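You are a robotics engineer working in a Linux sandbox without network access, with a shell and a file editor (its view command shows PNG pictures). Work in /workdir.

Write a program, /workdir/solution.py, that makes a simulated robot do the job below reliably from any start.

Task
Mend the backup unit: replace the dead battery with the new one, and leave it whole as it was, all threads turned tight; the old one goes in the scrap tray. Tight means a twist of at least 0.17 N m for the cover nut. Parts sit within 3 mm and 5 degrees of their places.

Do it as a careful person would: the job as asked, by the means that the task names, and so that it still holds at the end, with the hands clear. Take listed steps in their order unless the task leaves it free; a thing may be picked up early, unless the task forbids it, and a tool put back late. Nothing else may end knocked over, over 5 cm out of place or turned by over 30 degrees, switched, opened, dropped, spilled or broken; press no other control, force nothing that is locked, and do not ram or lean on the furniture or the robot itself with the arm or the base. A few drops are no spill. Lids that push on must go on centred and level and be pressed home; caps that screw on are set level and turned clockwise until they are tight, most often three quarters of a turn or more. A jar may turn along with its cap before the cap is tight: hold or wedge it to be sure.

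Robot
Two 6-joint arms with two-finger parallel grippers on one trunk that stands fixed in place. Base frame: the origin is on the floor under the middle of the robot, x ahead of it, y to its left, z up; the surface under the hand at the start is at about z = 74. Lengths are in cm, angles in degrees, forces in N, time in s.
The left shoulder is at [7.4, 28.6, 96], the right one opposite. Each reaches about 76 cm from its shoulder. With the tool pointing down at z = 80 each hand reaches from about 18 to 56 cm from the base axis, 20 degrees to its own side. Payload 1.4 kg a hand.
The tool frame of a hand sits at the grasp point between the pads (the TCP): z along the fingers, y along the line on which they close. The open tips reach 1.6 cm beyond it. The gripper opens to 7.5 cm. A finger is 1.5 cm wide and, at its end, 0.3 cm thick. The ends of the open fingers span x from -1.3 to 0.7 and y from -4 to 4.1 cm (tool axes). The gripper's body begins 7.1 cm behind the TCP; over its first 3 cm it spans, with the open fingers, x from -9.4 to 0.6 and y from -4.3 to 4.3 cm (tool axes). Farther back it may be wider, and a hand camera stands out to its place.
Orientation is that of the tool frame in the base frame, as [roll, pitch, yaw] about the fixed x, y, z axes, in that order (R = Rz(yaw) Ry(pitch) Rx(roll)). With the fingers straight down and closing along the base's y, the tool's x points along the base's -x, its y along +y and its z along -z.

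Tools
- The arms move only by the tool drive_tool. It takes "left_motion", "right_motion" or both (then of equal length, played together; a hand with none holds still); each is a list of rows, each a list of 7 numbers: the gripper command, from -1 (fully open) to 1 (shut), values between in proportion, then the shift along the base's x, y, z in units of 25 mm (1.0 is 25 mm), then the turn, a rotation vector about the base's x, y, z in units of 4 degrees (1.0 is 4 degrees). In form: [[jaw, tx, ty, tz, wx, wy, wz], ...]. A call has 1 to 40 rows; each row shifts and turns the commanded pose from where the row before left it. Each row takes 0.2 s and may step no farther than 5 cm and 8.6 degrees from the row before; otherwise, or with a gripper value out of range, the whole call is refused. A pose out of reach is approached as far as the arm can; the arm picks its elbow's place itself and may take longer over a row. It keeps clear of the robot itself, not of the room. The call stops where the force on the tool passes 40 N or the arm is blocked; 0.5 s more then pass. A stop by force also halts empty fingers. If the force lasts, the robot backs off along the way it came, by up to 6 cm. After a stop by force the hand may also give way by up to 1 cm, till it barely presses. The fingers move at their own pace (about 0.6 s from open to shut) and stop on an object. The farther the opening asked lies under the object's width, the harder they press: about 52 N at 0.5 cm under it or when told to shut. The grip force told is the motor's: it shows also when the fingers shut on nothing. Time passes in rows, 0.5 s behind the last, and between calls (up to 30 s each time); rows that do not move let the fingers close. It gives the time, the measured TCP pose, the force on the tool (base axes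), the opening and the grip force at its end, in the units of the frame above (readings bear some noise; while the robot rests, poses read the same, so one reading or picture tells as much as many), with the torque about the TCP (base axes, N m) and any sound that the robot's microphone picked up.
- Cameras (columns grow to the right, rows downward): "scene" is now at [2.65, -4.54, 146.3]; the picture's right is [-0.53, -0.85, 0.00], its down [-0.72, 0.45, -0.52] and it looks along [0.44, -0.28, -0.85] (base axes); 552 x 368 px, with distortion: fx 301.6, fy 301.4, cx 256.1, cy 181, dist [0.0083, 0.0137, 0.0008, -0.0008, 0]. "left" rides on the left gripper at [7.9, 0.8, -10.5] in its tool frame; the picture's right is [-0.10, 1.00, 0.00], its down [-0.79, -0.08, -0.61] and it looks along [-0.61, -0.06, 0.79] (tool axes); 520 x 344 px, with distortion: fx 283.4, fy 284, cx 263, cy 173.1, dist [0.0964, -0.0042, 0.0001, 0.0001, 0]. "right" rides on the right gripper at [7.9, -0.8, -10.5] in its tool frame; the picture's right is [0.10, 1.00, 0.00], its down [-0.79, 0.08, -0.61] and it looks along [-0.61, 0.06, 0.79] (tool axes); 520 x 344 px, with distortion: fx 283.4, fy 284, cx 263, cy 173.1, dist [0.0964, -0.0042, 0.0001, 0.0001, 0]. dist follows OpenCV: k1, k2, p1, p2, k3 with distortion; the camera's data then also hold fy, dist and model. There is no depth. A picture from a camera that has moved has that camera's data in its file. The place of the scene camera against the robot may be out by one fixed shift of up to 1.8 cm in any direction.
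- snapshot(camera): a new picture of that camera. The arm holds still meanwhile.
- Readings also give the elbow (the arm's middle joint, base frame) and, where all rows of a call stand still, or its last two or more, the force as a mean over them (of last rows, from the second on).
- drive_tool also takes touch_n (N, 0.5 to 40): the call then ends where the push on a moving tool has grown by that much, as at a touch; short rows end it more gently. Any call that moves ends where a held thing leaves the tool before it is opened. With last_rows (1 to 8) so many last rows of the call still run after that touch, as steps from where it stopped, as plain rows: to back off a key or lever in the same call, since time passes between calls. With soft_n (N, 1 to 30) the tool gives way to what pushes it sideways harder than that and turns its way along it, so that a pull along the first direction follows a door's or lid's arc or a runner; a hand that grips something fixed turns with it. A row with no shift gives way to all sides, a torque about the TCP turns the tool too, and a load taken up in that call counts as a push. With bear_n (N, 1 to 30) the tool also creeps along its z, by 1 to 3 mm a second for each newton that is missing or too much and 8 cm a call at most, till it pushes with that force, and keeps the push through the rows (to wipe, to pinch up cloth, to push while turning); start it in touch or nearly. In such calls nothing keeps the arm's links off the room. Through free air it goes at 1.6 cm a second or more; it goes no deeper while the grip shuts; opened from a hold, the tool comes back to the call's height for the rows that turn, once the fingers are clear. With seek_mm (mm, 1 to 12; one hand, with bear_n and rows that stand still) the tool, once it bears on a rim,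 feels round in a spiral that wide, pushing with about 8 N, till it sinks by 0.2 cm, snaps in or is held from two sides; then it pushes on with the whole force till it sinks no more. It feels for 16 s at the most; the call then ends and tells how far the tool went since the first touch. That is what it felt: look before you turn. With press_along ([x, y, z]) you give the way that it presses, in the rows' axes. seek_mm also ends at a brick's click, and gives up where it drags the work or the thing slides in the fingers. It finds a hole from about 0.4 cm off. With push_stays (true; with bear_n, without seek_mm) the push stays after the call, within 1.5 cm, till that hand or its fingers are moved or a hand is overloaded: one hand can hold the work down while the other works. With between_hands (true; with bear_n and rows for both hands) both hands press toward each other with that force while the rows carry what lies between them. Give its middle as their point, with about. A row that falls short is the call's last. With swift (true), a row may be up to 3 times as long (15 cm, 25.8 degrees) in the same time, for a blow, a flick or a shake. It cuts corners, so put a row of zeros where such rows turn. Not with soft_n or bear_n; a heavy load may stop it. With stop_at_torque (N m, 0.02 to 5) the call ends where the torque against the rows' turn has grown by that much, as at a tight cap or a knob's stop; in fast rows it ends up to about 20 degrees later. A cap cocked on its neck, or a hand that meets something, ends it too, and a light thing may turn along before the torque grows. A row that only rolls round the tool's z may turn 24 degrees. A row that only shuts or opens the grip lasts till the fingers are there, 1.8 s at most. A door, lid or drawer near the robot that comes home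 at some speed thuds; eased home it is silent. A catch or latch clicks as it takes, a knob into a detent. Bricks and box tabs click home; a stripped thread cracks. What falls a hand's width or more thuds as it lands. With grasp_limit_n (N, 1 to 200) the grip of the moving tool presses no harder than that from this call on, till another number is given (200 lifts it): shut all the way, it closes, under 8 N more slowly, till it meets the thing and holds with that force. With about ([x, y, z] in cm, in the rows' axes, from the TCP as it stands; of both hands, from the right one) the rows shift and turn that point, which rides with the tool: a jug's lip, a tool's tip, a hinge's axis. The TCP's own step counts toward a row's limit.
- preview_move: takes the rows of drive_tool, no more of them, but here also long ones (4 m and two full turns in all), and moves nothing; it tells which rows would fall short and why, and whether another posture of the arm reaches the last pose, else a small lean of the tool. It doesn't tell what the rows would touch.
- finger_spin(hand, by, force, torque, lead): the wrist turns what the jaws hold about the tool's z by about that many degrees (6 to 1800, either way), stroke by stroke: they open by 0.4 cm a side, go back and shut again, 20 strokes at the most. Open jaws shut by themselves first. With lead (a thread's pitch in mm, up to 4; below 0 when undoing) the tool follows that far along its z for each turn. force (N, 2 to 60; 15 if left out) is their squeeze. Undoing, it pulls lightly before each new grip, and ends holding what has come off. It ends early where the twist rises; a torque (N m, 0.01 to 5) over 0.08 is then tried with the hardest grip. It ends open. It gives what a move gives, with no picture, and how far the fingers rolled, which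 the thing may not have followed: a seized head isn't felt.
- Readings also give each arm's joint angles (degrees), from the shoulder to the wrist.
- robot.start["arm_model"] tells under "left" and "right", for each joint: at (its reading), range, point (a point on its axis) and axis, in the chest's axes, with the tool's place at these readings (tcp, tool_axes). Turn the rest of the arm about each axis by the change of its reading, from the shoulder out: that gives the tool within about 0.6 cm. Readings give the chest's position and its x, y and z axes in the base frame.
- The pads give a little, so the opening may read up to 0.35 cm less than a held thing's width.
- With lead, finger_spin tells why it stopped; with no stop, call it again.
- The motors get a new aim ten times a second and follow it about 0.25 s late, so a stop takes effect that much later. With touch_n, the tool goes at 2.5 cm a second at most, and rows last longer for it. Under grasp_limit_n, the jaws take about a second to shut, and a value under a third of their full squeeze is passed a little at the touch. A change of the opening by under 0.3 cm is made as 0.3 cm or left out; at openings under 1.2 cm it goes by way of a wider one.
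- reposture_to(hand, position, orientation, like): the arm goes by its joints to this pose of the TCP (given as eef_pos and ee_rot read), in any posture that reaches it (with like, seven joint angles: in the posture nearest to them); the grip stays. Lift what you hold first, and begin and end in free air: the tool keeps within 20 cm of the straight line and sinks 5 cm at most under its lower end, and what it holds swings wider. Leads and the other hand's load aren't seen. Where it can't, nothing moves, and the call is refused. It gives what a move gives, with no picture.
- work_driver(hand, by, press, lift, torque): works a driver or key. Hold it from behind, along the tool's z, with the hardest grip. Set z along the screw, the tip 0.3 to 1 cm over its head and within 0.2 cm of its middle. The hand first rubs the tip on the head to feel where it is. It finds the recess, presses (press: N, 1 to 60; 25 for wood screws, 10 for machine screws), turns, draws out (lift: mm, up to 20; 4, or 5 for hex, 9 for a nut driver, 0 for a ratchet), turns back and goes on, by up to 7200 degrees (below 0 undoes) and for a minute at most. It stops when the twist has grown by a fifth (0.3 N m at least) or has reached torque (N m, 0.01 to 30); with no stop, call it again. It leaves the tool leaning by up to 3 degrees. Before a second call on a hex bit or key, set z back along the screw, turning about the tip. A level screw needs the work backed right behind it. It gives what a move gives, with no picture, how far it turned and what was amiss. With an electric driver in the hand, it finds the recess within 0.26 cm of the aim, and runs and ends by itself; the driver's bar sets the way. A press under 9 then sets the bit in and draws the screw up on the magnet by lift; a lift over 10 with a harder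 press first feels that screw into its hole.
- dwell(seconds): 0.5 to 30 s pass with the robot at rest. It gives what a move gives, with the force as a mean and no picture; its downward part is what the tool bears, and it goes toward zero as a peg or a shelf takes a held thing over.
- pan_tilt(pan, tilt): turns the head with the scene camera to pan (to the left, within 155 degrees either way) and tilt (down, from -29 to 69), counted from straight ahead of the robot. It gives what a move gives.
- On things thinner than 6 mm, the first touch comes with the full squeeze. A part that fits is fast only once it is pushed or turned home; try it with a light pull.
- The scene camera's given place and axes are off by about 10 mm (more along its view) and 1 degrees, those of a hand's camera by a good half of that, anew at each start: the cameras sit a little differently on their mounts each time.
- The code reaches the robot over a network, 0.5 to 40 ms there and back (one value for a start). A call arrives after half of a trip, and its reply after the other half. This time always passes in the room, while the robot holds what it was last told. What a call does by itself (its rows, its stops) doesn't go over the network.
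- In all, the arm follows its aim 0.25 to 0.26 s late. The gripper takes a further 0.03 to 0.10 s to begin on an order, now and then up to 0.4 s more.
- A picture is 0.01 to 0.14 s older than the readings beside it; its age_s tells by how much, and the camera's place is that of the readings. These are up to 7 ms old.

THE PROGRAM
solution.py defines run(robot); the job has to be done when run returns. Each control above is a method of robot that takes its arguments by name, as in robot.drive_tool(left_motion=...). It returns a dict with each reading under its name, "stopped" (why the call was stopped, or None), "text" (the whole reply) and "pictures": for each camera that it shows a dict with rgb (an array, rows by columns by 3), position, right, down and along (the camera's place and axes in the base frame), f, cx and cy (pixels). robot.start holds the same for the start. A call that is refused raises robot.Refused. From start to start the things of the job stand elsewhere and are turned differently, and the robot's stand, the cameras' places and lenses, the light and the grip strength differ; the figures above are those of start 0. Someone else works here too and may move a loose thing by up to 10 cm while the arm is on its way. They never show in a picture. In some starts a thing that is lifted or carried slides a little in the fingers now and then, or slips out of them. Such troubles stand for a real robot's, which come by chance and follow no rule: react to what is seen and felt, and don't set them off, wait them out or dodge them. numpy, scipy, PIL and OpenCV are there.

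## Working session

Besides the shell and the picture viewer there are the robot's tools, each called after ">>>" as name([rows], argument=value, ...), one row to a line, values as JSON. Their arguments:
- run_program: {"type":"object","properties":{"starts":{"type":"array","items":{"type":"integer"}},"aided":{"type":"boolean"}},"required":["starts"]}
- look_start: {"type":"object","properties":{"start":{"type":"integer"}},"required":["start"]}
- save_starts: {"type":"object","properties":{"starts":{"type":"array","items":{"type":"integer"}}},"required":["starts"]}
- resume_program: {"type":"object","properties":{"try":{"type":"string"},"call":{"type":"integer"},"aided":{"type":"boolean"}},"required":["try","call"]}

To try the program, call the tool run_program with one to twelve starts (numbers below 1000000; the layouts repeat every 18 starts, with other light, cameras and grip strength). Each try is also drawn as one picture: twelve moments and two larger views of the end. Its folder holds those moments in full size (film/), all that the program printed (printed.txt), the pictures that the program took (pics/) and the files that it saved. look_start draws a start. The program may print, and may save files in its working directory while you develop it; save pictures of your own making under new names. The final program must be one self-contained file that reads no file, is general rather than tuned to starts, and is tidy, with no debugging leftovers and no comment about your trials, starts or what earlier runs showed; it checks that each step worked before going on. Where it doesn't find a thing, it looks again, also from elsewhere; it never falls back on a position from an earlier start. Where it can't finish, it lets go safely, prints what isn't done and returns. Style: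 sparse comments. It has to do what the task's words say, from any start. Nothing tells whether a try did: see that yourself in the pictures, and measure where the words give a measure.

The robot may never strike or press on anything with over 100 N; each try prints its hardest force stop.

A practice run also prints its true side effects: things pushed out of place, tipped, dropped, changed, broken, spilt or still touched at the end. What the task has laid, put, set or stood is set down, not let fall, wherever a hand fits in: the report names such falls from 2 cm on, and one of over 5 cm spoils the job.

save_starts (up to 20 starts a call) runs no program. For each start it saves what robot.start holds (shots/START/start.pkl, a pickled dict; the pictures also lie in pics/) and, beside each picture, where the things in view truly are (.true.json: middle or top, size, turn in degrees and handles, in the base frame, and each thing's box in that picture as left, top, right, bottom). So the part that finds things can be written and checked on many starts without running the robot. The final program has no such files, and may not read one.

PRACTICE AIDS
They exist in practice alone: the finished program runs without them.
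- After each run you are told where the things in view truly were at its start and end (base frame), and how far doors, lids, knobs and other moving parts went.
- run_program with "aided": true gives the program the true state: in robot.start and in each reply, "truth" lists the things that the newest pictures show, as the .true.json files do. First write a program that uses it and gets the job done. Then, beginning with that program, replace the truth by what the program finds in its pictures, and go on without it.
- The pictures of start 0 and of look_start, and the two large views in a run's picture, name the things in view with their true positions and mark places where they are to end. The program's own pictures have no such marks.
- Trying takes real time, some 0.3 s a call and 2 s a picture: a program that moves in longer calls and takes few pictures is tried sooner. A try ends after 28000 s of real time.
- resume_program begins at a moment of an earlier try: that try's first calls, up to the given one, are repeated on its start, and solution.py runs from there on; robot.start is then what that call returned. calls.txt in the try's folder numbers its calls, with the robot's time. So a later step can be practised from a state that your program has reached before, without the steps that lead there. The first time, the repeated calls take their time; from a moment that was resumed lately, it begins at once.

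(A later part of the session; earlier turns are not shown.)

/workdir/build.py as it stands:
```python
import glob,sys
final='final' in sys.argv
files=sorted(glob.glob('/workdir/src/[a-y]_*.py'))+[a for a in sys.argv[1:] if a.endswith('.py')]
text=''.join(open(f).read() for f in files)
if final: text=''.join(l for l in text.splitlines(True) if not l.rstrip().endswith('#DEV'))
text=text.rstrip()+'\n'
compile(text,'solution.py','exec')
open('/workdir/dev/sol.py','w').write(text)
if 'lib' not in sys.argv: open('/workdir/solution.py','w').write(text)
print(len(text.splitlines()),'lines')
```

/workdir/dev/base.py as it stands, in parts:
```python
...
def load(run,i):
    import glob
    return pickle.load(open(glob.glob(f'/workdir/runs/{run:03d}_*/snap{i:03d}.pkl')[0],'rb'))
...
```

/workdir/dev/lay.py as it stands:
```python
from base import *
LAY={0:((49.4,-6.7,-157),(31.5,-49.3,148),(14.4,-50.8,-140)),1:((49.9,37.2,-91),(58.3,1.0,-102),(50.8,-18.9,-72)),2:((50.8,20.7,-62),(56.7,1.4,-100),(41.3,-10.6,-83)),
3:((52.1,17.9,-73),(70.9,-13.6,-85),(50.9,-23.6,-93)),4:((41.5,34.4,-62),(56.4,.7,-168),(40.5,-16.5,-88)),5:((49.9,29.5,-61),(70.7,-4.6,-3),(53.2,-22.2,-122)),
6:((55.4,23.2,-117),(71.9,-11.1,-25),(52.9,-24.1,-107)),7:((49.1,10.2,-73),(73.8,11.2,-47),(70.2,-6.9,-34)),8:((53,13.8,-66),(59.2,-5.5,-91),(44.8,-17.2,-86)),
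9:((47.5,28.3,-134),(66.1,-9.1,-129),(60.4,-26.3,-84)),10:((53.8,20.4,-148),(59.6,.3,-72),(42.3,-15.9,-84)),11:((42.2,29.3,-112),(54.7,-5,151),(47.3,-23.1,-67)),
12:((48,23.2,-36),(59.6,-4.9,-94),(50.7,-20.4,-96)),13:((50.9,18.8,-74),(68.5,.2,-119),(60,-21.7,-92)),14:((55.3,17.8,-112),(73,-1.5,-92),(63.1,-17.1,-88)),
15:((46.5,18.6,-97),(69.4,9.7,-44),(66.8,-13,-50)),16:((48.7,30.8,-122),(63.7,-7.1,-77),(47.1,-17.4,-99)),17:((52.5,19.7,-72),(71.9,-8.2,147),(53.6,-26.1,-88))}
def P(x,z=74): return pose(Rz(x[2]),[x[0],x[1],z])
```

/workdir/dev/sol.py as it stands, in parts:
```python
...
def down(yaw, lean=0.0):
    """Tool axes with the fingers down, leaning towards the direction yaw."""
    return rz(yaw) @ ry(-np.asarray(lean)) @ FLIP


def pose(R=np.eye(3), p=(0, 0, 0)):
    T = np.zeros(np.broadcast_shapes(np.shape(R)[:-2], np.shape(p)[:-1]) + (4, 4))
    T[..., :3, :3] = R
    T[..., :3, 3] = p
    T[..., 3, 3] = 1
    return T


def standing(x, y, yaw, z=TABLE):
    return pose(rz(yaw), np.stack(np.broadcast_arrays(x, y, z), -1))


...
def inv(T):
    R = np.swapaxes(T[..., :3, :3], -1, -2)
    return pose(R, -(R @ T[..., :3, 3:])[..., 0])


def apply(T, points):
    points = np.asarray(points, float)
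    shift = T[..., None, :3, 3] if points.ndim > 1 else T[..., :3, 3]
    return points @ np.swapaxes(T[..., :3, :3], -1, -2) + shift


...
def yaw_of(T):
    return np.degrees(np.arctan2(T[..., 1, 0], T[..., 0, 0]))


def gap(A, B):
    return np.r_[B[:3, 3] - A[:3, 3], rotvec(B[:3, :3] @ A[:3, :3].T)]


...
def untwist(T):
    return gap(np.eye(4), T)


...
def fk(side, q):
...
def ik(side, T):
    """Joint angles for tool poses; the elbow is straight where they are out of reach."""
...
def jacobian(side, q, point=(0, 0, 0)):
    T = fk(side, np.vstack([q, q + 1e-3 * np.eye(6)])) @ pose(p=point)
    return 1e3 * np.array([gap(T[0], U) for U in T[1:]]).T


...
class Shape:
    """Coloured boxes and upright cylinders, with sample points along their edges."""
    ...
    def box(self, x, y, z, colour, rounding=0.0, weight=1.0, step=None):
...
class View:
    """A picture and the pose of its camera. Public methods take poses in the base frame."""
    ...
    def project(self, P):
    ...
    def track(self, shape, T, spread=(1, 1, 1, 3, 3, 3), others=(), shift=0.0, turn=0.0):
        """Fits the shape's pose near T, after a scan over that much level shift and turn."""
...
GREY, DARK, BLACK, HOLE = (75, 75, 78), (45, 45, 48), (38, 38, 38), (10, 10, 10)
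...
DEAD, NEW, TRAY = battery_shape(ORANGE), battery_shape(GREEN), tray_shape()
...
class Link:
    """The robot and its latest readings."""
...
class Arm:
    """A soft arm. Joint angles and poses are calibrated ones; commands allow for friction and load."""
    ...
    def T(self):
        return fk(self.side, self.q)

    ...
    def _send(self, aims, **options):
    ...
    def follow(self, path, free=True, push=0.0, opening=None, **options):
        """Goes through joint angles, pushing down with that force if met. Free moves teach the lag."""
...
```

>>> run_program(starts=[0,1,3,6,7,9,13,16], aided=true)

```text
start 0: the program ran to its end; ended at 113 s after 80 calls; force stops 0; side effects: none; picture: runs/020_start0/film.png
truly, at the start (base frame, cm): backup unit case middle [49.4, -6.7, 78.9], turned -157.0 degrees; new battery middle [31.5, -49.3, 76.8], turned 148.0 degrees; backup unit cover middle [49.4, -6.7, 81.5], turned -157.0 degrees; cover nut middle [54.8, -1.0, 83.6], turned -157.0 degrees; cover nut middle [41.6, -6.6, 83.6], turned -157.0 degrees; scrap tray middle [14.4, -50.8, 75.7], turned -140.0 degrees; backup unit leaflet middle [47.0, -58.8, 87.3], turned -135.0 degrees
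truly, at the end (base frame, cm): backup unit case middle [49.4, -6.7, 78.9], turned -157.0 degrees; new battery middle [31.5, -49.3, 76.8], turned 148.0 degrees; backup unit cover middle [49.4, -6.7, 81.5], turned -157.0 degrees; cover nut middle [54.8, -1.0, 83.6], turned -157.0 degrees; cover nut middle [41.6, -6.6, 83.6], turned -157.0 degrees; scrap tray top [14.4, -50.8, 74.4], turned -140.0 degrees; scrap tray middle [14.4, -50.8, 75.7], turned -140.0 degrees; backup unit leaflet middle [47.0, -58.8, 87.3], turned -135.0 degrees; folded orange t-shirt middle [-5.0, -69.6, 76.9], turned -134.0 degrees; folded orange t-shirt middle [-4.2, -71.3, 74.9], turned -136.0 degrees

start 1: the program ran to its end; ended at 127 s after 80 calls; force stops 0; side effects: none; picture: runs/020_start1/film.png
truly, at the start (base frame, cm): backup unit case middle [49.9, 37.2, 78.9], turned -91.0 degrees; new battery middle [58.3, 1.0, 76.8], turned -102.0 degrees; backup unit cover middle [49.9, 37.2, 81.5], turned -91.0 degrees; cover nut middle [47.0, 44.4, 83.6], turned -91.0 degrees; cover nut middle [46.7, 30.0, 83.6], turned -91.0 degrees; scrap tray top [50.8, -18.9, 74.4], turned -72.0 degrees; scrap tray middle [50.8, -18.9, 75.7], turned -72.0 degrees; folded orange t-shirt middle [50.7, -47.7, 76.9], turned -89.0 degrees; folded orange t-shirt middle [52.5, -48.4, 74.9], turned -91.0 degrees
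truly, at the end (base frame, cm): backup unit case middle [49.9, 37.2, 78.9], turned -91.0 degrees; new battery middle [58.3, 1.0, 76.8], turned -102.0 degrees; backup unit cover middle [49.9, 37.2, 81.5], turned -91.0 degrees; cover nut middle [47.0, 44.4, 83.6], turned -91.0 degrees; cover nut middle [46.7, 30.0, 83.6], turned -91.0 degrees; scrap tray top [50.8, -18.9, 74.4], turned -72.0 degrees; folded orange t-shirt middle [50.7, -47.7, 76.9], turned -89.0 degrees; folded orange t-shirt middle [52.5, -48.4, 74.9], turned -91.0 degrees

start 3: the program crashed; ended at 105 s after 66 calls; force stops 0; side effects: none; picture: runs/020_start3/film.png
truly, at the start (base frame, cm): backup unit case middle [52.1, 17.9, 78.9], turned -73.0 degrees; new battery middle [70.9, -13.6, 76.8], turned -85.0 degrees; backup unit cover middle [52.1, 17.9, 81.5], turned -73.0 degrees; cover nut middle [47.0, 23.8, 83.6], turned -73.0 degrees; cover nut middle [51.3, 10.1, 83.6], turned -73.0 degrees; scrap tray top [50.9, -23.6, 74.4], turned -93.0 degrees; scrap tray middle [50.9, -23.6, 75.7], turned -93.0 degrees
truly, at the end (base frame, cm): backup unit case middle [52.1, 17.9, 78.9], turned -73.0 degrees; new battery middle [70.9, -13.6, 76.8], turned -85.0 degrees; backup unit cover middle [52.1, 17.9, 81.5], turned -73.0 degrees; cover nut middle [47.0, 23.8, 83.6], turned -73.0 degrees; cover nut middle [51.3, 10.1, 83.6], turned -73.0 degrees; scrap tray top [50.9, -23.6, 74.4], turned -93.0 degrees
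Traceback (most recent call last):
  File "solution.py", line 844, in run
    m = v.track(CLOSED, U2, (2, 2, 2, 6, 6, 6)); m = v.track(CLOSED, m.T, (2, 2, 2, 6, 6, 6))
  File "solution.py", line 392, in track
    prior = start = to_camera @ T
                    ~~~~~~~~~~^~~
ValueError: matmul: Input operand 1 does not have enough dimensions (has 0, gufunc core with signature (n?,k),(k,m?)->(n?,m?) requires 1)

start 6: the program crashed; ended at 103 s after 70 calls; force stops 0; side effects: none; picture: runs/020_start6/film.png
truly, at the start (base frame, cm): backup unit case middle [55.4, 23.2, 78.9], turned -117.0 degrees; new battery middle [71.9, -11.1, 76.8], turned -25.0 degrees; backup unit cover middle [55.4, 23.2, 81.5], turned -117.0 degrees; cover nut middle [55.9, 31.0, 83.6], turned -117.0 degrees; cover nut middle [49.4, 18.2, 83.6], turned -117.0 degrees; scrap tray top [52.9, -24.1, 74.4], turned -107.0 degrees; scrap tray middle [52.9, -24.1, 75.7], turned -107.0 degrees
truly, at the end (base frame, cm): backup unit case middle [55.4, 23.2, 78.9], turned -117.0 degrees; new battery middle [71.9, -11.1, 76.8], turned -25.0 degrees; backup unit cover middle [55.4, 23.2, 81.5], turned -117.0 degrees; cover nut middle [55.9, 31.0, 83.6], turned -117.0 degrees; cover nut middle [49.4, 18.2, 83.6], turned -117.0 degrees; scrap tray top [52.9, -24.1, 74.4], turned -107.0 degrees; screen cloth middle [63.2, 60.2, 74.3], its own corners [[53.7, 49.5, 74.3], [73.4, 50.6, 74.3], [72.3, 70.4, 74.3], [52.6, 69.3, 74.3]], 100% lying open
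Traceback (most recent call last):
  File "solution.py", line 844, in run
    m = v.track(CLOSED, U2, (2, 2, 2, 6, 6, 6)); m = v.track(CLOSED, m.T, (2, 2, 2, 6, 6, 6))
  File "solution.py", line 392, in track
    prior = start = to_camera @ T
                    ~~~~~~~~~~^~~
ValueError: matmul: Input operand 1 does not have enough dimensions (has 0, gufunc core with signature (n?,k),(k,m?)->(n?,m?) requires 1)

start 7: the program ran to its end; ended at 120 s after 80 calls; force stops 0; side effects: none; picture: runs/020_start7/film.png
truly, at the start (base frame, cm): backup unit case middle [49.1, 10.2, 78.9], turned -73.0 degrees; new battery middle [73.8, 11.2, 76.8], turned -47.0 degrees; backup unit cover middle [49.1, 10.2, 81.5], turned -73.0 degrees; cover nut middle [44.0, 16.1, 83.6], turned -73.0 degrees; cover nut middle [48.3, 2.4, 83.6], turned -73.0 degrees; scrap tray top [70.2, -6.9, 74.4], turned -34.0 degrees
truly, at the end (base frame, cm): backup unit case middle [49.1, 10.2, 78.9], turned -73.0 degrees; new battery middle [73.8, 11.2, 76.8], turned -47.0 degrees; backup unit cover middle [49.1, 10.2, 81.5], turned -73.0 degrees; cover nut middle [44.0, 16.1, 83.6], turned -73.0 degrees; cover nut middle [48.3, 2.4, 83.6], turned -73.0 degrees; scrap tray top [70.2, -6.9, 74.4], turned -34.0 degrees; screen cloth middle [16.2, 59.0, 74.3], its own corners [[17.2, 44.7, 74.3], [30.3, 59.4, 74.3], [15.5, 72.7, 74.3], [2.4, 57.9, 74.3]], 100% lying open; scrap tray middle [70.2, -6.9, 75.7], turned -34.0 degrees; screwdriver middle [36.4, 74.2, 75.1], turned -135.0 degrees

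start 9: the program ran to its end; ended at 118 s after 80 calls; force stops 0; side effects: none; picture: runs/020_start9/film.png
truly, at the start (base frame, cm): backup unit case middle [47.5, 28.3, 78.9], turned -134.0 degrees; new battery middle [66.1, -9.1, 76.8], turned -129.0 degrees; backup unit cover middle [47.5, 28.3, 81.5], turned -134.0 degrees; cover nut middle [50.4, 35.6, 83.6], turned -134.0 degrees; cover nut middle [40.3, 25.3, 83.6], turned -134.0 degrees; scrap tray top [60.4, -26.3, 74.4], turned -84.0 degrees
truly, at the end (base frame, cm): backup unit case middle [47.5, 28.3, 78.9], turned -134.0 degrees; new battery middle [66.1, -9.1, 76.8], turned -129.0 degrees; backup unit cover middle [47.5, 28.3, 81.5], turned -134.0 degrees; cover nut middle [50.4, 35.6, 83.6], turned -134.0 degrees; cover nut middle [40.3, 25.3, 83.6], turned -134.0 degrees; backup unit leaflet middle [83.5, 2.8, 87.3], turned -86.0 degrees

start 13: the program ran to its end; ended at 134 s after 80 calls; force stops 0; side effects: none; picture: runs/020_start13/film.png
truly, at the start (base frame, cm): backup unit case middle [50.9, 18.8, 78.9], turned -74.0 degrees; new battery middle [68.5, 0.2, 76.8], turned -119.0 degrees; backup unit cover middle [50.9, 18.8, 81.5], turned -74.0 degrees; cover nut middle [45.9, 24.8, 83.6], turned -74.0 degrees; cover nut middle [49.9, 11.0, 83.6], turned -74.0 degrees; scrap tray top [60.0, -21.7, 74.4], turned -92.0 degrees; scrap tray middle [60.0, -21.7, 75.7], turned -92.0 degrees
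truly, at the end (base frame, cm): backup unit case middle [50.9, 18.8, 78.9], turned -74.0 degrees; new battery middle [68.5, 0.2, 76.8], turned -119.0 degrees; backup unit cover middle [50.9, 18.8, 81.5], turned -74.0 degrees; cover nut middle [45.9, 24.8, 83.6], turned -74.0 degrees; cover nut middle [49.9, 11.0, 83.6], turned -74.0 degrees; scrap tray top [60.0, -21.7, 74.4], turned -92.0 degrees

start 16: the program ran to its end; ended at 135 s after 80 calls; force stops 0; side effects: none; picture: runs/020_start16/film.png
truly, at the start (base frame, cm): backup unit case middle [48.7, 30.8, 78.9], turned -122.0 degrees; new battery middle [63.7, -7.1, 76.8], turned -77.0 degrees; backup unit cover middle [48.7, 30.8, 81.5], turned -122.0 degrees; cover nut middle [49.9, 38.5, 83.6], turned -122.0 degrees; cover nut middle [42.2, 26.4, 83.6], turned -122.0 degrees; scrap tray top [47.1, -17.4, 74.4], turned -99.0 degrees; scrap tray middle [47.1, -17.4, 75.7], turned -99.0 degrees; folded orange t-shirt middle [55.7, -47.7, 76.9], turned -89.0 degrees; folded orange t-shirt middle [57.5, -48.4, 74.9], turned -91.0 degrees
truly, at the end (base frame, cm): backup unit case middle [48.7, 30.8, 78.9], turned -122.0 degrees; new battery middle [63.7, -7.1, 76.8], turned -77.0 degrees; backup unit cover middle [48.7, 30.8, 81.5], turned -122.0 degrees; cover nut middle [49.9, 38.5, 83.6], turned -122.0 degrees; cover nut middle [42.2, 26.4, 83.6], turned -122.0 degrees; scrap tray top [47.1, -17.4, 74.4], turned -99.0 degrees; folded orange t-shirt middle [55.7, -47.7, 76.9], turned -89.0 degrees
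```

```bash
cd /workdir; grep -h -E "mount|view" runs/020_start{3,9}/log.txt | cut -c1-150; cat > tmp/t4.py <<'E'
import sys,glob; sys.path.insert(0,'/workdir/dev')
from sol import *
def many(f):
    o=[]; f=open(f,'rb')
    while True:
        try: o.append(pickle.load(f))
        except EOFError: return o
if __name__=='__main__':
  for st in [0,1,3,6,7,9,13,16]:
    O=many(f'runs/020_start{st}/obs.pkl')
    for h,side in (('left',1),('right',-1)):
        o=[x for x in O if x[0]==h and x[3]>.6]
        if len(o)<3: continue
        def res(x): return np.array([untwist(inv(standing(*x[6:9])@pose(p=[0,0,8.8]))@fk(side,a[1]+x[:6])@a[2]@pose(p=[0,0,8.8])) for a in o])
        x0=np.r_[np.zeros(6),o[0][5][:2,3],yaw_of(o[0][5])]
        r=least_squares(lambda x:np.r_[(res(x)/[.15,.15,.15,.4,.4,.4]).ravel(),x[:6]/2],x0)
        print(st,h,len(o),'off',r.x[:6],'U',r.x[6:]-x0[6:],'rms0',np.sqrt((res(x0)**2).mean(0)),'rms',np.sqrt((res(r.x)**2).mean(0)))
  M=sum([many(f'runs/020_start{st}/moves.pkl') for st in [0,1,3,6,7,9,13,16]],[])
  X=[];Y=[]
  for c,h,raw,aim,F,Tq,w,wt,stp in M:
    J=jacobian(1 if h=='left' else -1,raw); tau=np.degrees(J[:3].T@F)+100*J[3:].T@Tq; X.append(aim-raw); Y.append(tau)
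  X=np.array(X);Y=np.array(Y)
  for j in range(6): print(j,np.polyfit(X[:,j],Y[:,j],1),np.corrcoef(X[:,j],Y[:,j])[0,1].round(2),np.percentile(np.abs(X[:,j]),[25,50,75,95]))
E
python tmp/t4.py
```

```text
2 1 mount 0.91 [ 0.59  0.37 -0.18  0.43  0.77 -0.23]
6 6 mount 0.90 [ 0.76 -0.24  0.08  0.51 -0.21 -0.06]
16 21 view left [13. 45. 58. 69. 90. -3.] 10 0.82 0.93 [ 0.31 -0.02 -0.01 -0.03 -0.43  2.62]
20 28 view left [ 13.  -3. 145. -10.  89.  -2.] 14 0.78 0.91 [ 0.18  0.11  0.11 -0.8  -1.76  2.2 ]
24 34 view left [-12.  20. 108.  31.  44. -62.] 14 0.69 0.91 [-0.05 -0.16 -0.06 -1.68 -0.4   1.99]
28 42 view left [ 38.  21. 107.  29. 136.  58.] 14 0.77 0.60 [ 0.11  0.36 -0.05  0.48  0.2   8.7 ]
32 48 view left [ 7. 50. 51. 77. 80. 96.] 7 0.73 0.96 [-0.07  0.08 -0.06 -0.46  0.05  2.85]
36 58 view left [ -2.  35.  70.  68.  60. -76.] 14 0.71 0.94 [-0.08 -0.12 -0.1  -1.21  0.02  2.55]
40 64 view left [ 14.  10. 108.  31.  90.  -1.] 14 0.80 0.94 [ 0.2   0.15  0.02 -0.45 -1.2   2.69]
44 71 view left [ 30.  35.  68.  68. 119.  73.] 14 0.81 0.96 [ 0.41  0.2   0.03  0.78 -1.34  2.47]
48 80 view left [ 11.  49.  47.  79.  81. -63.] 10 0.77 0.94 [-0.12 -0.02 -0.11 -0.29 -0.03  2.88]
54 94 view right [40. 37. 93.  3. 90. -5.] 14 0.39 0.27 [   1.74    1.85    0.2     0.53   -3.16 -179.29]
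58 99 view right [ 53.  66.  16.  56. 121.  34.] 14 0.19 0.14 [ 4.09  4.15 -0.08 -1.98 -2.01  8.26]
62 102 view right [ 52.  60.  19.  54. 119.  35.] 14 0.00 0 [-0.41  6.7   0.    0.    0.    6.62]
2 1 mount 0.98 [ 0.69  0.07 -0.15 -0.15  0.02 -0.78]
6 6 mount 0.95 [ 0.31  0.01 -0.76  0.32  0.13  0.12]
16 20 view left [ 2. 40. 61. 79. 90.  2.] 10 0.77 0.88 [ 0.43  0.63 -0.14  1.25 -0.93  0.43]
20 27 view left [  6. -24. 156.   0.  95.   3.] 14 0.84 0.83 [ 0.28  0.61  0.21  1.18 -0.87 -0.85]
24 34 view left [-32.  20. 104.  56.  38. -91.] 14 0.74 0.62 [ 0.35  1.38  0.36  2.32 -2.03 -5.51]
28 43 view left [ 34.  14. 115.  43. 138.  73.] 14 0.55 0.47 [ 0.95 -0.02 -0.72 -1.63 -1.18 -0.1 ]
32 53 view left [  11.   26.   89.   60.   99. -110.] 7 0.68 0.92 [ 0.37  0.55 -0.3   1.51 -1.08  0.31]
36 64 view left [ -0.  32.  73.  76.  89. 105.] 10 0.72 0.90 [ 0.28  0.63 -0.08  1.86 -1.21  0.7 ]
40 73 view left [-16.  -8. 131.  26.  61. -39.] 14 0.82 0.84 [-0.03  0.57  0.48  1.5  -0.27 -0.6 ]
44 79 view left [  6.  14. 102.  47.  96.  20.] 10 0.81 0.91 [ 0.39  0.72 -0.11  1.54 -1.21 -0.06]
48 85 view left [ -8.  14.  93.  61.  74. -51.] 14 0.85 0.92 [ 0.22  0.87  0.22  1.67 -0.69 -0.07]
54 99 view right [ 35.  67.  17.  36.  83. -26.] 14 0.04 0.27 [  -6.19   -0.21   -0.46    1.89    6.75 -177.71]
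58 102 view right [ 35.  69.  17.  38.  83. -27.] 18 0.72 0.75 [-0.88 -1.65  0.59 -1.36  2.38 -4.14]
62 105 view right [ 35.  69.  16.  38.  82. -26.] 14 0.66 0.77 [-0.99 -1.72  0.49 -1.19  2.49 -4.26]
66 108 view right [ 35.  68.  18.  34.  82. -23.] 14 0.05 0.12 [ -6.16   1.11  -0.35  -0.84  -2.3  -12.84]
70 111 view right [ 35.  68.  16.  36.  86. -28.] 14 0.04 0.08 [-4.57  1.59  0.36 -0.91 -0.22 -0.3 ]
0 left 9 off [ 0.    0.78 -1.59  1.08 -1.1   0.5 ] U [-0.11 -0.38 -0.43] rms0 [0.37 0.18 0.48 0.64 0.93 0.68] rms [0.13 0.04 0.07 0.1  0.13 0.21]
0 right 3 off [ 0.   -0.46  0.91  1.05 -0.69 -3.26] U [-0.8   0.13  0.09] rms0 [0.33 0.48 0.25 0.71 1.91 2.78] rms [0.04 0.1  0.09 0.17 0.08 0.05]
1 left 7 off [ 0.   -0.56  0.8   1.21  1.85  2.87] U [-0.8   0.36  0.26] rms0 [0.39 0.34 0.39 2.15 1.27 2.58] rms [0.09 0.04 0.08 0.19 0.36 0.05]
1 right 4 off [ 0.    0.02  0.77  1.34 -0.51  0.16] U [-0.95  0.3   0.5 ] rms0 [1.01 0.29 1.58 1.52 1.51 0.25] rms [0.03 0.12 0.04 0.15 0.11 0.07]
3 left 8 off [ 0.   -0.38  0.48  0.08 -0.09 -2.61] U [-0.15  0.1   0.26] rms0 [0.14 0.13 0.07 0.87 0.91 2.55] rms [0.07 0.06 0.05 0.09 0.08 0.11]
6 left 6 off [ 0.   -0.45  0.42 -1.41  1.11 -2.19] U [0.46 0.33 0.28] rms0 [0.37 0.14 0.31 1.2  2.6  1.97] rms [0.11 0.06 0.06 0.18 0.17 0.1 ]
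6 right 3 off [-0.    0.4  -0.26  1.32  0.05 -2.14] U [-0.13  0.09 -0.02] rms0 [0.66 0.18 1.01 1.12 1.43 1.3 ] rms [0.02 0.13 0.07 0.1  0.1  0.08]
7 left 8 off [-0.   -0.25  0.31 -0.38  0.54 -4.09] U [0.17 0.36 1.14] rms0 [0.14 0.11 0.15 2.03 1.84 4.39] rms [0.1  0.08 0.1  0.66 0.35 0.08]
9 left 8 off [-0.   -0.   -0.18  0.57  1.36 -1.78] U [ 0.06  0.21 -1.94] rms0 [0.16 0.55 0.27 1.64 1.14 2.01] rms [0.12 0.24 0.1  0.55 0.57 1.78]
13 left 6 off [ 0.   -0.05  0.31  2.01  0.49  1.99] U [-2.11  0.71 -1.25] rms0 [0.35 0.97 0.37 1.56 1.31 3.12] rms [0.1  0.08 0.03 0.18 0.13 0.16]
16 left 7 off [ 0.   -0.74  0.76 -0.58  0.88  0.17] U [ 0.01  0.3  -0.06] rms0 [0.16 0.12 0.17 0.24 0.94 0.49] rms [0.09 0.06 0.06 0.14 0.19 0.13]
16 right 5 off [ 0.    0.36 -0.13 -0.23 -0.92 -0.51] U [-0.2   0.44 -0.13] rms0 [0.14 0.08 0.28 0.26 0.14 1.13] rms [0.05 0.03 0.03 0.06 0.05 0.09]
0 [0.06 1.21] 0.04 [  0.96   3.01  13.68 103.56]
1 [-0.15  8.78] -0.08 [  1.99   5.56  17.12 125.54]
2 [ 0.18 -9.69] 0.1 [  1.81   4.74  22.07 266.6 ]
3 [-0.22 -8.23] -0.11 [  1.47   2.86   8.55 159.72]
4 [0.04 0.09] 0.08 [  0.36   0.91   3.76 120.15]
5 [0.01 1.5 ] 0.03 [  3.44   5.51  11.95 198.48]
```

```bash
cd /workdir && python - <<'E'
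import sys; sys.path.insert(0,'tmp')
from t4 import *
for m in many('runs/020_start3/moves.pkl'):
    if m[0]<34 or m[1]=='right': print(m[0],m[1][0],m[2].round(1),(m[3]-m[2]).round(1),m[4],m[8])
E
sed -n 3,4p runs/020_start3/calls.txt | cut -c1-600; sed -n 13,14p runs/020_start3/calls.txt | cut -c1-300
```

```text
1 l [ 9.5  4.3 96.6 78.6 89.3  9.5] [ 0.1 -0.   0.   0.   0.1  0. ] [ 0.4 -0.3 -0.4] None
3 l [-46.2   0.1  91.9  87.2  90.2   1.6] [-8.4 -0.9 -1.6  2.5  0.3 -1.4] [1.9 0.8 0. ] None
4 l [-46.3   0.1  91.9  87.3  90.3   1.6] [-8.3 -0.9 -1.6  2.5  0.3 -1.4] [ 1.6  1.2 -0.7] None
5 r [45.9 20.8 76.2 82.  90.6 45.6] [-0.   0.   0.   0.  -0.1 -0. ] [0.3 0.5 0. ] None
7 r [-36.    3.6  88.9  87.2  90.    8.8] [-18.6  -4.4   2.5   2.6  -0.6  -8.5] [ 3.4 -3.5  2.5] None
8 r [-36.    3.6  88.9  87.2  90.    8.8] [-18.6  -4.4   2.5   2.5  -0.6  -8.6] [ 2.  -1.4  0.8] None
13 l [-45.8  -8.3  91.9  87.1  90.9   2.1] [-8.8 -0.5 -1.7  2.6 -0.3 -1.9] [3.5 5.1 4.1] None
14 l [10.5 43.2 46.  72.  89.9 -6.5] [-1.9 -8.  12.3 -3.6 -0.8  4.4] [3.4 0.4 2. ] None
15 l [12.7 45.4 58.1 68.6 89.6 -2.6] [-1.7 -8.7 11.4 -3.1 -0.5  5.5] [-7.1  2.1 -2.4] None
17 l [12.7 37.8 58.9 67.9 89.6 -2.3] [-1.8 -8.8 10.6 -2.4 -0.4  5.2] [12.7 -2.1  4.4] None
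18 l [ 14.7 -10.1 149.9 -17.8  90.5  -0.5] [ -3.5 -10.4   4.7   5.4  -2.4   5. ] [ 6.7 -1.7  0. ] None
19 l [ 13.3  -2.5 144.6  -9.8  89.2  -1.7] [-3.8 -8.   4.1  5.  -2.6  4.1] [-3.5 -0.7  1.2] None
21 l [ 13.6 -11.3 144.7 -10.1  89.6  -1.7] [-4.  -9.5  4.   5.2 -2.9  4.2] [ 2.   0.4 -0.7] None
22 l [-11.1   8.5 111.6  28.4  43.  -59.9] [-4.4 -3.   0.5  6.9 -2.2  1.1] [-4.  -3.2 -1.7] None
23 l [-12.   20.1 107.7  31.4  43.8 -62.3] [-4.1 -2.6  1.3  5.7 -1.   1. ] [-4.6 -2.6  0.4] None
25 l [-12.    9.9 107.7  31.4  43.9 -62.9] [-4.1 -4.3  1.4  5.7 -1.1  1.6] [7.4 1.9 1.8] None
26 l [ 36.2  16.5 106.6  32.1 134.8  55.8] [ 0.1 -7.4  7.3  0.3  0.2  7.5] [-2.1  3.3 -1. ] None
27 l [ 38.5  20.6 107.4  29.2 135.8  58.3] [ 0.3 -7.2  8.9 -0.2  0.3  7.8] [0.3 0.2 2.9] None
29 l [ 38.5  13.8 108.7  27.9 136.   58.7] [ 0.3 -8.7  7.5  1.1  0.1  7.4] [ 6.9 -6.1  0.7] None
30 l [ 7.1 45.7 41.9 82.9 79.9 98. ] [ -2.1 -10.1  16.5  -5.   -1.4   5.4] [-3.1 -0.5 -1.4] None
31 l [ 6.7 49.8 51.2 76.8 80.5 96.4] [-2.2 -8.8 15.8 -5.3 -0.2  4.4] [ 5.6 -1.4  3.1] None
33 l [ 6.8 42.3 52.6 75.8 80.9 96.4] [ -2.2 -10.4  14.4  -4.3  -0.5   4.4] [14.2 -2.3  3.8] None
51 r [-33.5  -4.3  89.6  87.5  91.7  10.4] [-21.   -4.3   1.8   2.3  -2.3 -10.1] [ 1.1 -2.6  0.9] None
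52 r [ 32.9  41.2  71.6  11.   90.9 -15.9] [ -0.6 -17.5  26.4  -9.1  -1.1   9.3] [-5.  -4.   0.5] None
53 r [39.7 37.1 92.6  2.8 89.7 -4.5] [  0.5 -17.1  23.3  -7.1  -0.4  10.9] [ 7.5  5.4 -1.6] None
55 r [39.7 30.3 94.   0.6 89.5 -4.4] [  0.5 -17.9  21.9  -4.9  -0.2  10.8] [ 3.7  2.1 -0.1] None
56 r [ 52.9  63.9  21.1  53.1 121.   33.6] [  8.5 -24.1  38.8  -7.9  12.4  27. ] [-5.4 -8.1 -1.3] None
57 r [ 52.7  66.4  15.6  55.7 120.8  33.5] [ 15.7 -26.9  56.8 -14.2  20.2  39.7] [-1.5 -1.1  0.8] None
59 r [ 52.6  61.6  16.5  55.5 119.9  34.5] [ 15.9 -29.2  55.9 -14.   21.1  38.7] [-0.6  0.3 -0.6] None
60 r [ 52.3  61.1  16.9  55.2 119.1  34.5] [-13.7 -36.2  71.6 -19.9 -59.3 -54.3] [ 1.6  3.4 -1. ] None
61 r [ 52.4  60.4  18.7  54.4 119.1  34.8] [-26.1 -30.6  83.2 -23.1 -96.2 -98.2] [-1.4 -1.4 -1.4] None
63 r [ 52.7  58.2  13.4  52.3 121.1  32.9] [-26.4 -36.5  88.5 -21.  -98.2 -96.2] [ 0.3 -0.3 -1.6] None
64 r [ 52.7  57.5  15.8  51.6 121.2  32.9] [-18.3 -50.1  95.8  -9.7 -83.3 -78.3] [ 1.1  0.3 -0.8] None
65 r [ 52.7  57.7  15.3  51.8 121.5  32.8] [ -22.5  -49.9  111.9   -6.1 -101.5  -97. ] [ 1.1  1.2 -1.3] None
3 3.9 s drive_tool
4 4.8 s drive_tool
13 16.1 s drive_tool
14 19.2 s drive_tool
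```

```bash
cd /workdir && cat > tmp/x2.py <<'E'
def swing(arm, q):
    a = arm.q; n = int(np.abs(q - a).max() / 6) + 2
    arm.follow([a + (q - a) * u for u in np.arange(1, n + 1) / n])
def extra(r): return [l for l in r['text'].split('\n') if not l.startswith(('clock','left','right','chest','head','taken'))]
def run(robot):
    link = Link(robot)
    L, R = Arm(link, 'left'), Arm(link, 'right')
    for a in (L, R):
        for h,r,z in ((55,22,104),(70,30,104),(90,30,104),(55,40,90),(0,18,104),(-60,30,104),(-75,45,95),(45,50,85)):
            T = pose(down(h * a.side,10), [6+r*np.cos(np.radians(h)), (30+r*np.sin(np.radians(h))) * a.side, z]); d = gap(a.T, T)
            rr = robot.preview_move(**{a.name+'_motion': [[-1, *(d/np.repeat([2.5,4],3)).tolist()]]})
            print(a.name, h, r, z, rr['text'][:200])
    swing(R, ik(-1, pose(down(-55), [19, -48, 104]))); print(R.q, extra(link.readings))
E
python build.py tmp/x2.py
```

```text
822 lines
```

>>> run_program(starts=[3], aided=true)

```text
start 3: the program ran to its end; ended at 4 s after 17 calls; force stops 0; side effects: none; picture: runs/021_start3/film.png
truly, at the start (base frame, cm): backup unit case middle [52.1, 17.9, 78.9], turned -73.0 degrees; new battery middle [70.9, -13.6, 76.8], turned -85.0 degrees; backup unit cover middle [52.1, 17.9, 81.5], turned -73.0 degrees; cover nut middle [47.0, 23.8, 83.6], turned -73.0 degrees; cover nut middle [51.3, 10.1, 83.6], turned -73.0 degrees; scrap tray top [50.9, -23.6, 74.4], turned -93.0 degrees; scrap tray middle [50.9, -23.6, 75.7], turned -93.0 degrees
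truly, at the end (base frame, cm): backup unit case middle [52.1, 17.9, 78.9], turned -73.0 degrees; new battery middle [70.9, -13.6, 76.8], turned -85.0 degrees; backup unit cover middle [52.1, 17.9, 81.5], turned -73.0 degrees; cover nut middle [47.0, 23.8, 83.6], turned -73.0 degrees; cover nut middle [51.3, 10.1, 83.6], turned -73.0 degrees; scrap tray top [50.9, -23.6, 74.4], turned -93.0 degrees; scrap tray middle [50.9, -23.6, 75.7], turned -93.0 degrees
left 55 22 104 every row is in reach
left 70 30 104 every row is in reach
left 90 30 104 every row is in reach
left 55 40 90 every row is in reach
left 0 18 104 every row is in reach
left -60 30 104 left hand would fall short: row 1 (row 1: the arm would meet the other arm; short by 7.2 cm and 18.0 degrees; no clear posture reaches the last pose from here; it does with the tool turned by [7.0, -1
left -75 45 95 left hand would fall short: row 1 (row 1: the arm would meet the other arm; short by 28.7 cm and 53.0 degrees; no clear posture reaches the last pose from here; it does with the tool turned by [-14.0,
left 45 50 85 every row is in reach
right 55 22 104 every row is in reach
right 70 30 104 every row is in reach
right 90 30 104 right hand would fall short: row 1 (row 1: joint 4 at its end (1 is at the shoulder); short by 33.7 cm and 51.0 degrees; another posture of the arm reaches the last pose)
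right 55 40 90 every row is in reach
right 0 18 104 every row is in reach
right -60 30 104 every row is in reach
right -75 45 95 every row is in reach
right 45 50 85 every row is in reach
[-37.61   2.73  89.65  87.22  90.03   8.09] []
```

```bash
cd /workdir && cat > tmp/x2.py <<'E'
def run(robot):
    link = Link(robot)
    a = Arm(link, 'left')
    def go(dq, n, still=0, **k):
        q0 = a.raw; t = link.readings['clock']; a.aim = fk(1, q0)
        a._send([fk(1, q0 + np.array(dq) * u) for u in list(np.arange(1, n + 1) / n) + [1] * still], **k)
        print(dq, n, still, k, (a.raw - q0).round(1), '%.1f' % (link.readings['clock'] - t))
    go([-60,0,0,0,0,0], 10); go([50,0,0,0,0,0], 8, 6); go([-50,0,0,0,0,0], 12); go([50,0,0,0,0,0], 7, swift=True)
    go([0,-32,0,0,0,0], 5); go([0,32,0,0,0,0], 5)
    go([0,0,-32,0,0,0], 5); go([0,0,32,0,0,0], 5)
    go([0,0,0,-48,0,0], 6); go([0,0,0,48,0,0], 6)
    go([0,0,0,0,-48,0], 6); go([0,0,0,0,48,0], 6)
    go([0,0,0,0,0,-96], 12); go([0,0,0,0,0,96], 12)
    go([0,30,-40,10,0,0], 6); go([0,-30,40,-10,0,0], 6); go([0,30,-40,10,0,0], 4, swift=True); go([0,-30,40,-10,0,0], 4, swift=True)
E
python build.py tmp/x2.py
```

```text
823 lines
```

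>>> run_program(starts=[3], aided=true)

```text
start 3: the program ran to its end; ended at 36 s after 18 calls; force stops 0; side effects: none; picture: runs/022_start3/film.png
truly, at the start (base frame, cm): backup unit case middle [52.1, 17.9, 78.9], turned -73.0 degrees; new battery middle [70.9, -13.6, 76.8], turned -85.0 degrees; backup unit cover middle [52.1, 17.9, 81.5], turned -73.0 degrees; cover nut middle [47.0, 23.8, 83.6], turned -73.0 degrees; cover nut middle [51.3, 10.1, 83.6], turned -73.0 degrees; scrap tray top [50.9, -23.6, 74.4], turned -93.0 degrees; scrap tray middle [50.9, -23.6, 75.7], turned -93.0 degrees
truly, at the end (base frame, cm): backup unit case middle [52.1, 17.9, 78.9], turned -73.0 degrees; new battery middle [70.9, -13.6, 76.8], turned -85.0 degrees; backup unit cover middle [52.1, 17.9, 81.5], turned -73.0 degrees; cover nut middle [47.0, 23.8, 83.6], turned -73.0 degrees; cover nut middle [51.3, 10.1, 83.6], turned -73.0 degrees; scrap tray top [50.9, -23.6, 74.4], turned -93.0 degrees; scrap tray middle [50.9, -23.6, 75.7], turned -93.0 degrees
[-60, 0, 0, 0, 0, 0] 10 0 {} [-59.3   0.4  -0.5   0.1   0.3   0.3] 2.6
[50, 0, 0, 0, 0, 0] 8 6 {} [49.4 -0.4  0.8 -0.1 -0.5 -0.3] 3.3
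[-50, 0, 0, 0, 0, 0] 12 0 {} [-49.5   0.   -0.1  -0.    0.4   0.4] 3.0
[50, 0, 0, 0, 0, 0] 7 0 {'swift': True} [49.8 -0.3  0.6  0.  -0.4 -0. ] 1.9
[0, -32, 0, 0, 0, 0] 5 0 {} [  0.2 -31.8  -0.2  -0.2  -0.2   0.2] 1.5
[0, 32, 0, 0, 0, 0] 5 0 {} [ 0.3 31.1  0.2  0.1  0.7  0.3] 1.6
[0, 0, -32, 0, 0, 0] 5 0 {} [  0.1   0.3 -31.4  -0.3  -0.2   0.1] 1.8
[0, 0, 32, 0, 0, 0] 5 0 {} [-0.  -0.  30.7  0.3  0.3 -0.1] 1.5
[0, 0, 0, -48, 0, 0] 6 0 {} [ -0.2  -0.1   0.2 -46.8  -0.5   0.1] 1.8
[0, 0, 0, 48, 0, 0] 6 0 {} [ 0.2  0.   0.  47.5  0.4 -0.2] 1.7
[0, 0, 0, 0, -48, 0] 6 0 {} [ -0.3   0.2  -0.2   0.6 -47.7  -0.5] 1.7
[0, 0, 0, 0, 48, 0] 6 0 {} [-0.  -0.2  0.1 -0.2 46.6  0.2] 1.8
[0, 0, 0, 0, 0, -96] 12 0 {} [ -0.5  -0.2   0.1  -0.3   0.2 -96.6] 2.9
[0, 0, 0, 0, 0, 96] 12 0 {} [ 0.3 -0.2  0.2 -0.   0.2 95.4] 3.0
[0, 30, -40, 10, 0, 0] 6 0 {} [ -0.1  26.  -34.9   7.8  -0.    0.4] 1.7
[0, -30, 40, -10, 0, 0] 6 0 {} [ -0.1 -28.7  39.6  -9.7  -0.   -0.1] 1.8
[0, 30, -40, 10, 0, 0] 4 0 {'swift': True} [  0.2  28.4 -38.2   8.4   0.    0.2] 1.3
[0, -30, 40, -10, 0, 0] 4 0 {'swift': True} [ -0.1 -28.4  38.8  -9.   -0.   -0.1] 1.4
```

```bash
cd /workdir && cat > tmp/mv.py <<'E'
import sys,glob; sys.path.insert(0,'/workdir/dev')
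from sol import *
def many(f):
    o=[]; f=open(f,'rb')
    while True:
        try: o.append(pickle.load(f))
        except EOFError: return o
def snap(a):
    r,s,i=map(int,a.split(':')); e=pickle.load(open(f'/workdir/runs/{r:03d}_start{s}/snap{i:03d}.pkl','rb'))
    v=View(e['pic']); v.camera=e['camera']; v.hidden=np.unpackbits(e['hidden'])[:v.hidden.size].reshape(v.hidden.shape)>0; v.e=e
    return v
def image(v,sc=1,flip=True,label='',gam=.7):
    im=(255*(v.picture['rgb'][:,:,::-1]/255.)**gam).astype('u1'); im=cv2.resize(im,None,fx=sc,fy=sc,interpolation=cv2.INTER_CUBIC)
    for uv,g in getattr(v,'marks',[]):
        for p,k in zip(uv,g): cv2.circle(im,tuple(np.round((p+.5)*sc-.5).astype(int)),1 if sc>1.4 else 0,(0,255,0) if k else (0,0,255),-1)
    if flip and v.e['cam']!='scene': im=im[::-1,::-1]
    im=np.ascontiguousarray(cv2.resize(im,(int(520*sc),int(344*sc)))); cv2.putText(im,label,(5,16),0,.5,(0,255,255),1); return im
def sheet(ims,cols):
    while len(ims)%cols: ims.append(ims[0]*0)
    cv2.imwrite('/workdir/tmp/a.png',np.vstack([np.hstack(ims[i:i+cols]) for i in range(0,len(ims),cols)]))
if __name__=='__main__':
    sheet([image(snap(a),float(sys.argv[2]),label=a) for a in sys.argv[3:]],int(sys.argv[1]))
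E
python tmp/mv.py 3 1 20:0:18 20:0:19 20:1:18 20:1:19 20:7:18 20:7:19 20:9:18 20:13:18 20:16:18
```

```text
(no output)
```

View /workdir/tmp/a.png

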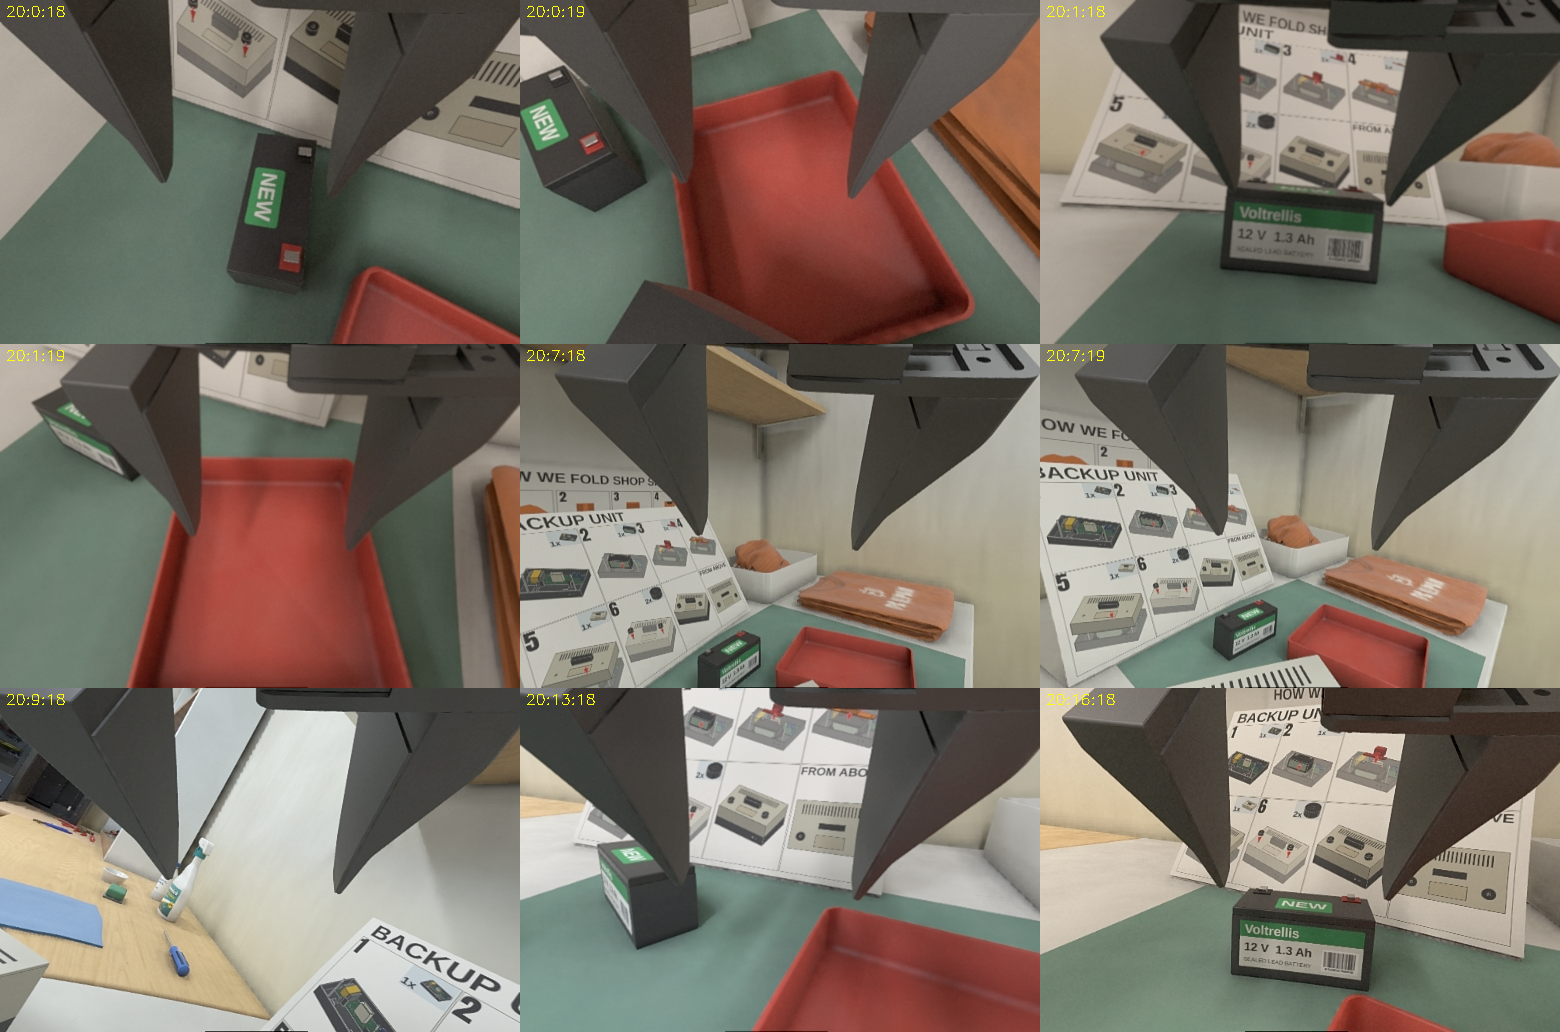

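```bash
cd /workdir && cat > tmp/t5.py <<'E'
from mv import *
from lay import LAY
B=Shape().box((-4.85,4.85),(-2.15,2.15),(0,5.2),BLACK)
def rect(v,T,o,ex,ey,xr,yr,s=60):
    xs=np.arange(xr[0],xr[1],1/s); ys=np.arange(yr[1],yr[0],-1/s); X,Y=np.meshgrid(xs,ys)
    P=np.array(o)+X[...,None]*np.array(ex)+Y[...,None]*np.array(ey)
    uv=v.project(apply(inv(v.camera)@T,P)).astype('f4'); im=cv2.remap(v.picture['rgb'],uv[...,0],uv[...,1],cv2.INTER_CUBIC)[:,:,::-1]
    im=np.ascontiguousarray((255*(im/255.)**.7).astype('u1'))
    for x in range(int(np.ceil(xr[0])),int(xr[1])+1):
        for y in range(int(np.ceil(yr[0])),int(yr[1])+1): cv2.drawMarker(im,(int((x-xr[0])*s),int((yr[1]-y)*s)),(0,0,255) if x and y else (255,0,0),0,5)
    return im
ims=[]
for a in ('20:0:18','20:16:18'):
    v=snap(a); T=standing(*LAY[int(a.split(':')[1])][1])
    m=v.track(B,T,(2,2,2,5,5,5),shift=2.5,turn=5); m=v.track(B,m.T,(2,2,2,5,5,5)); print(m.fit,untwist(inv(T)@m.T))
    ims.append(rect(v,m.T,(0,0,5.2),(1,0,0),(0,1,0),(-6,6),(-3,3)))
ims.append(rect(v,m.T,(0,-2.15,0),(1,0,0),(0,0,1),(-6,6),(-.25,5.75)))
v=snap('20:0:19'); T=standing(*LAY[0][2]); m=v.track(TRAY,T,(2,2,2,5,5,5),shift=2.5,turn=5); m=v.track(TRAY,m.T,(2,2,2,5,5,5)); print(m.fit,untwist(inv(T)@m.T))
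v.marks=v.marks[-1:]; ims.append(cv2.resize(image(v,1.5),(720,360)))
sheet(ims,2)
E
cd tmp; python t5.py
```

```text
0.6477048439980437 [-0.16  1.03 -0.29  2.08  0.93 -2.83]
0.8411218466184699 [ 0.21  0.27 -0.14 -0.95 -0.14 -0.39]
0.6147509910648778 [ 1.48  0.11  0.1   0.04 -2.45 -2.57]
```

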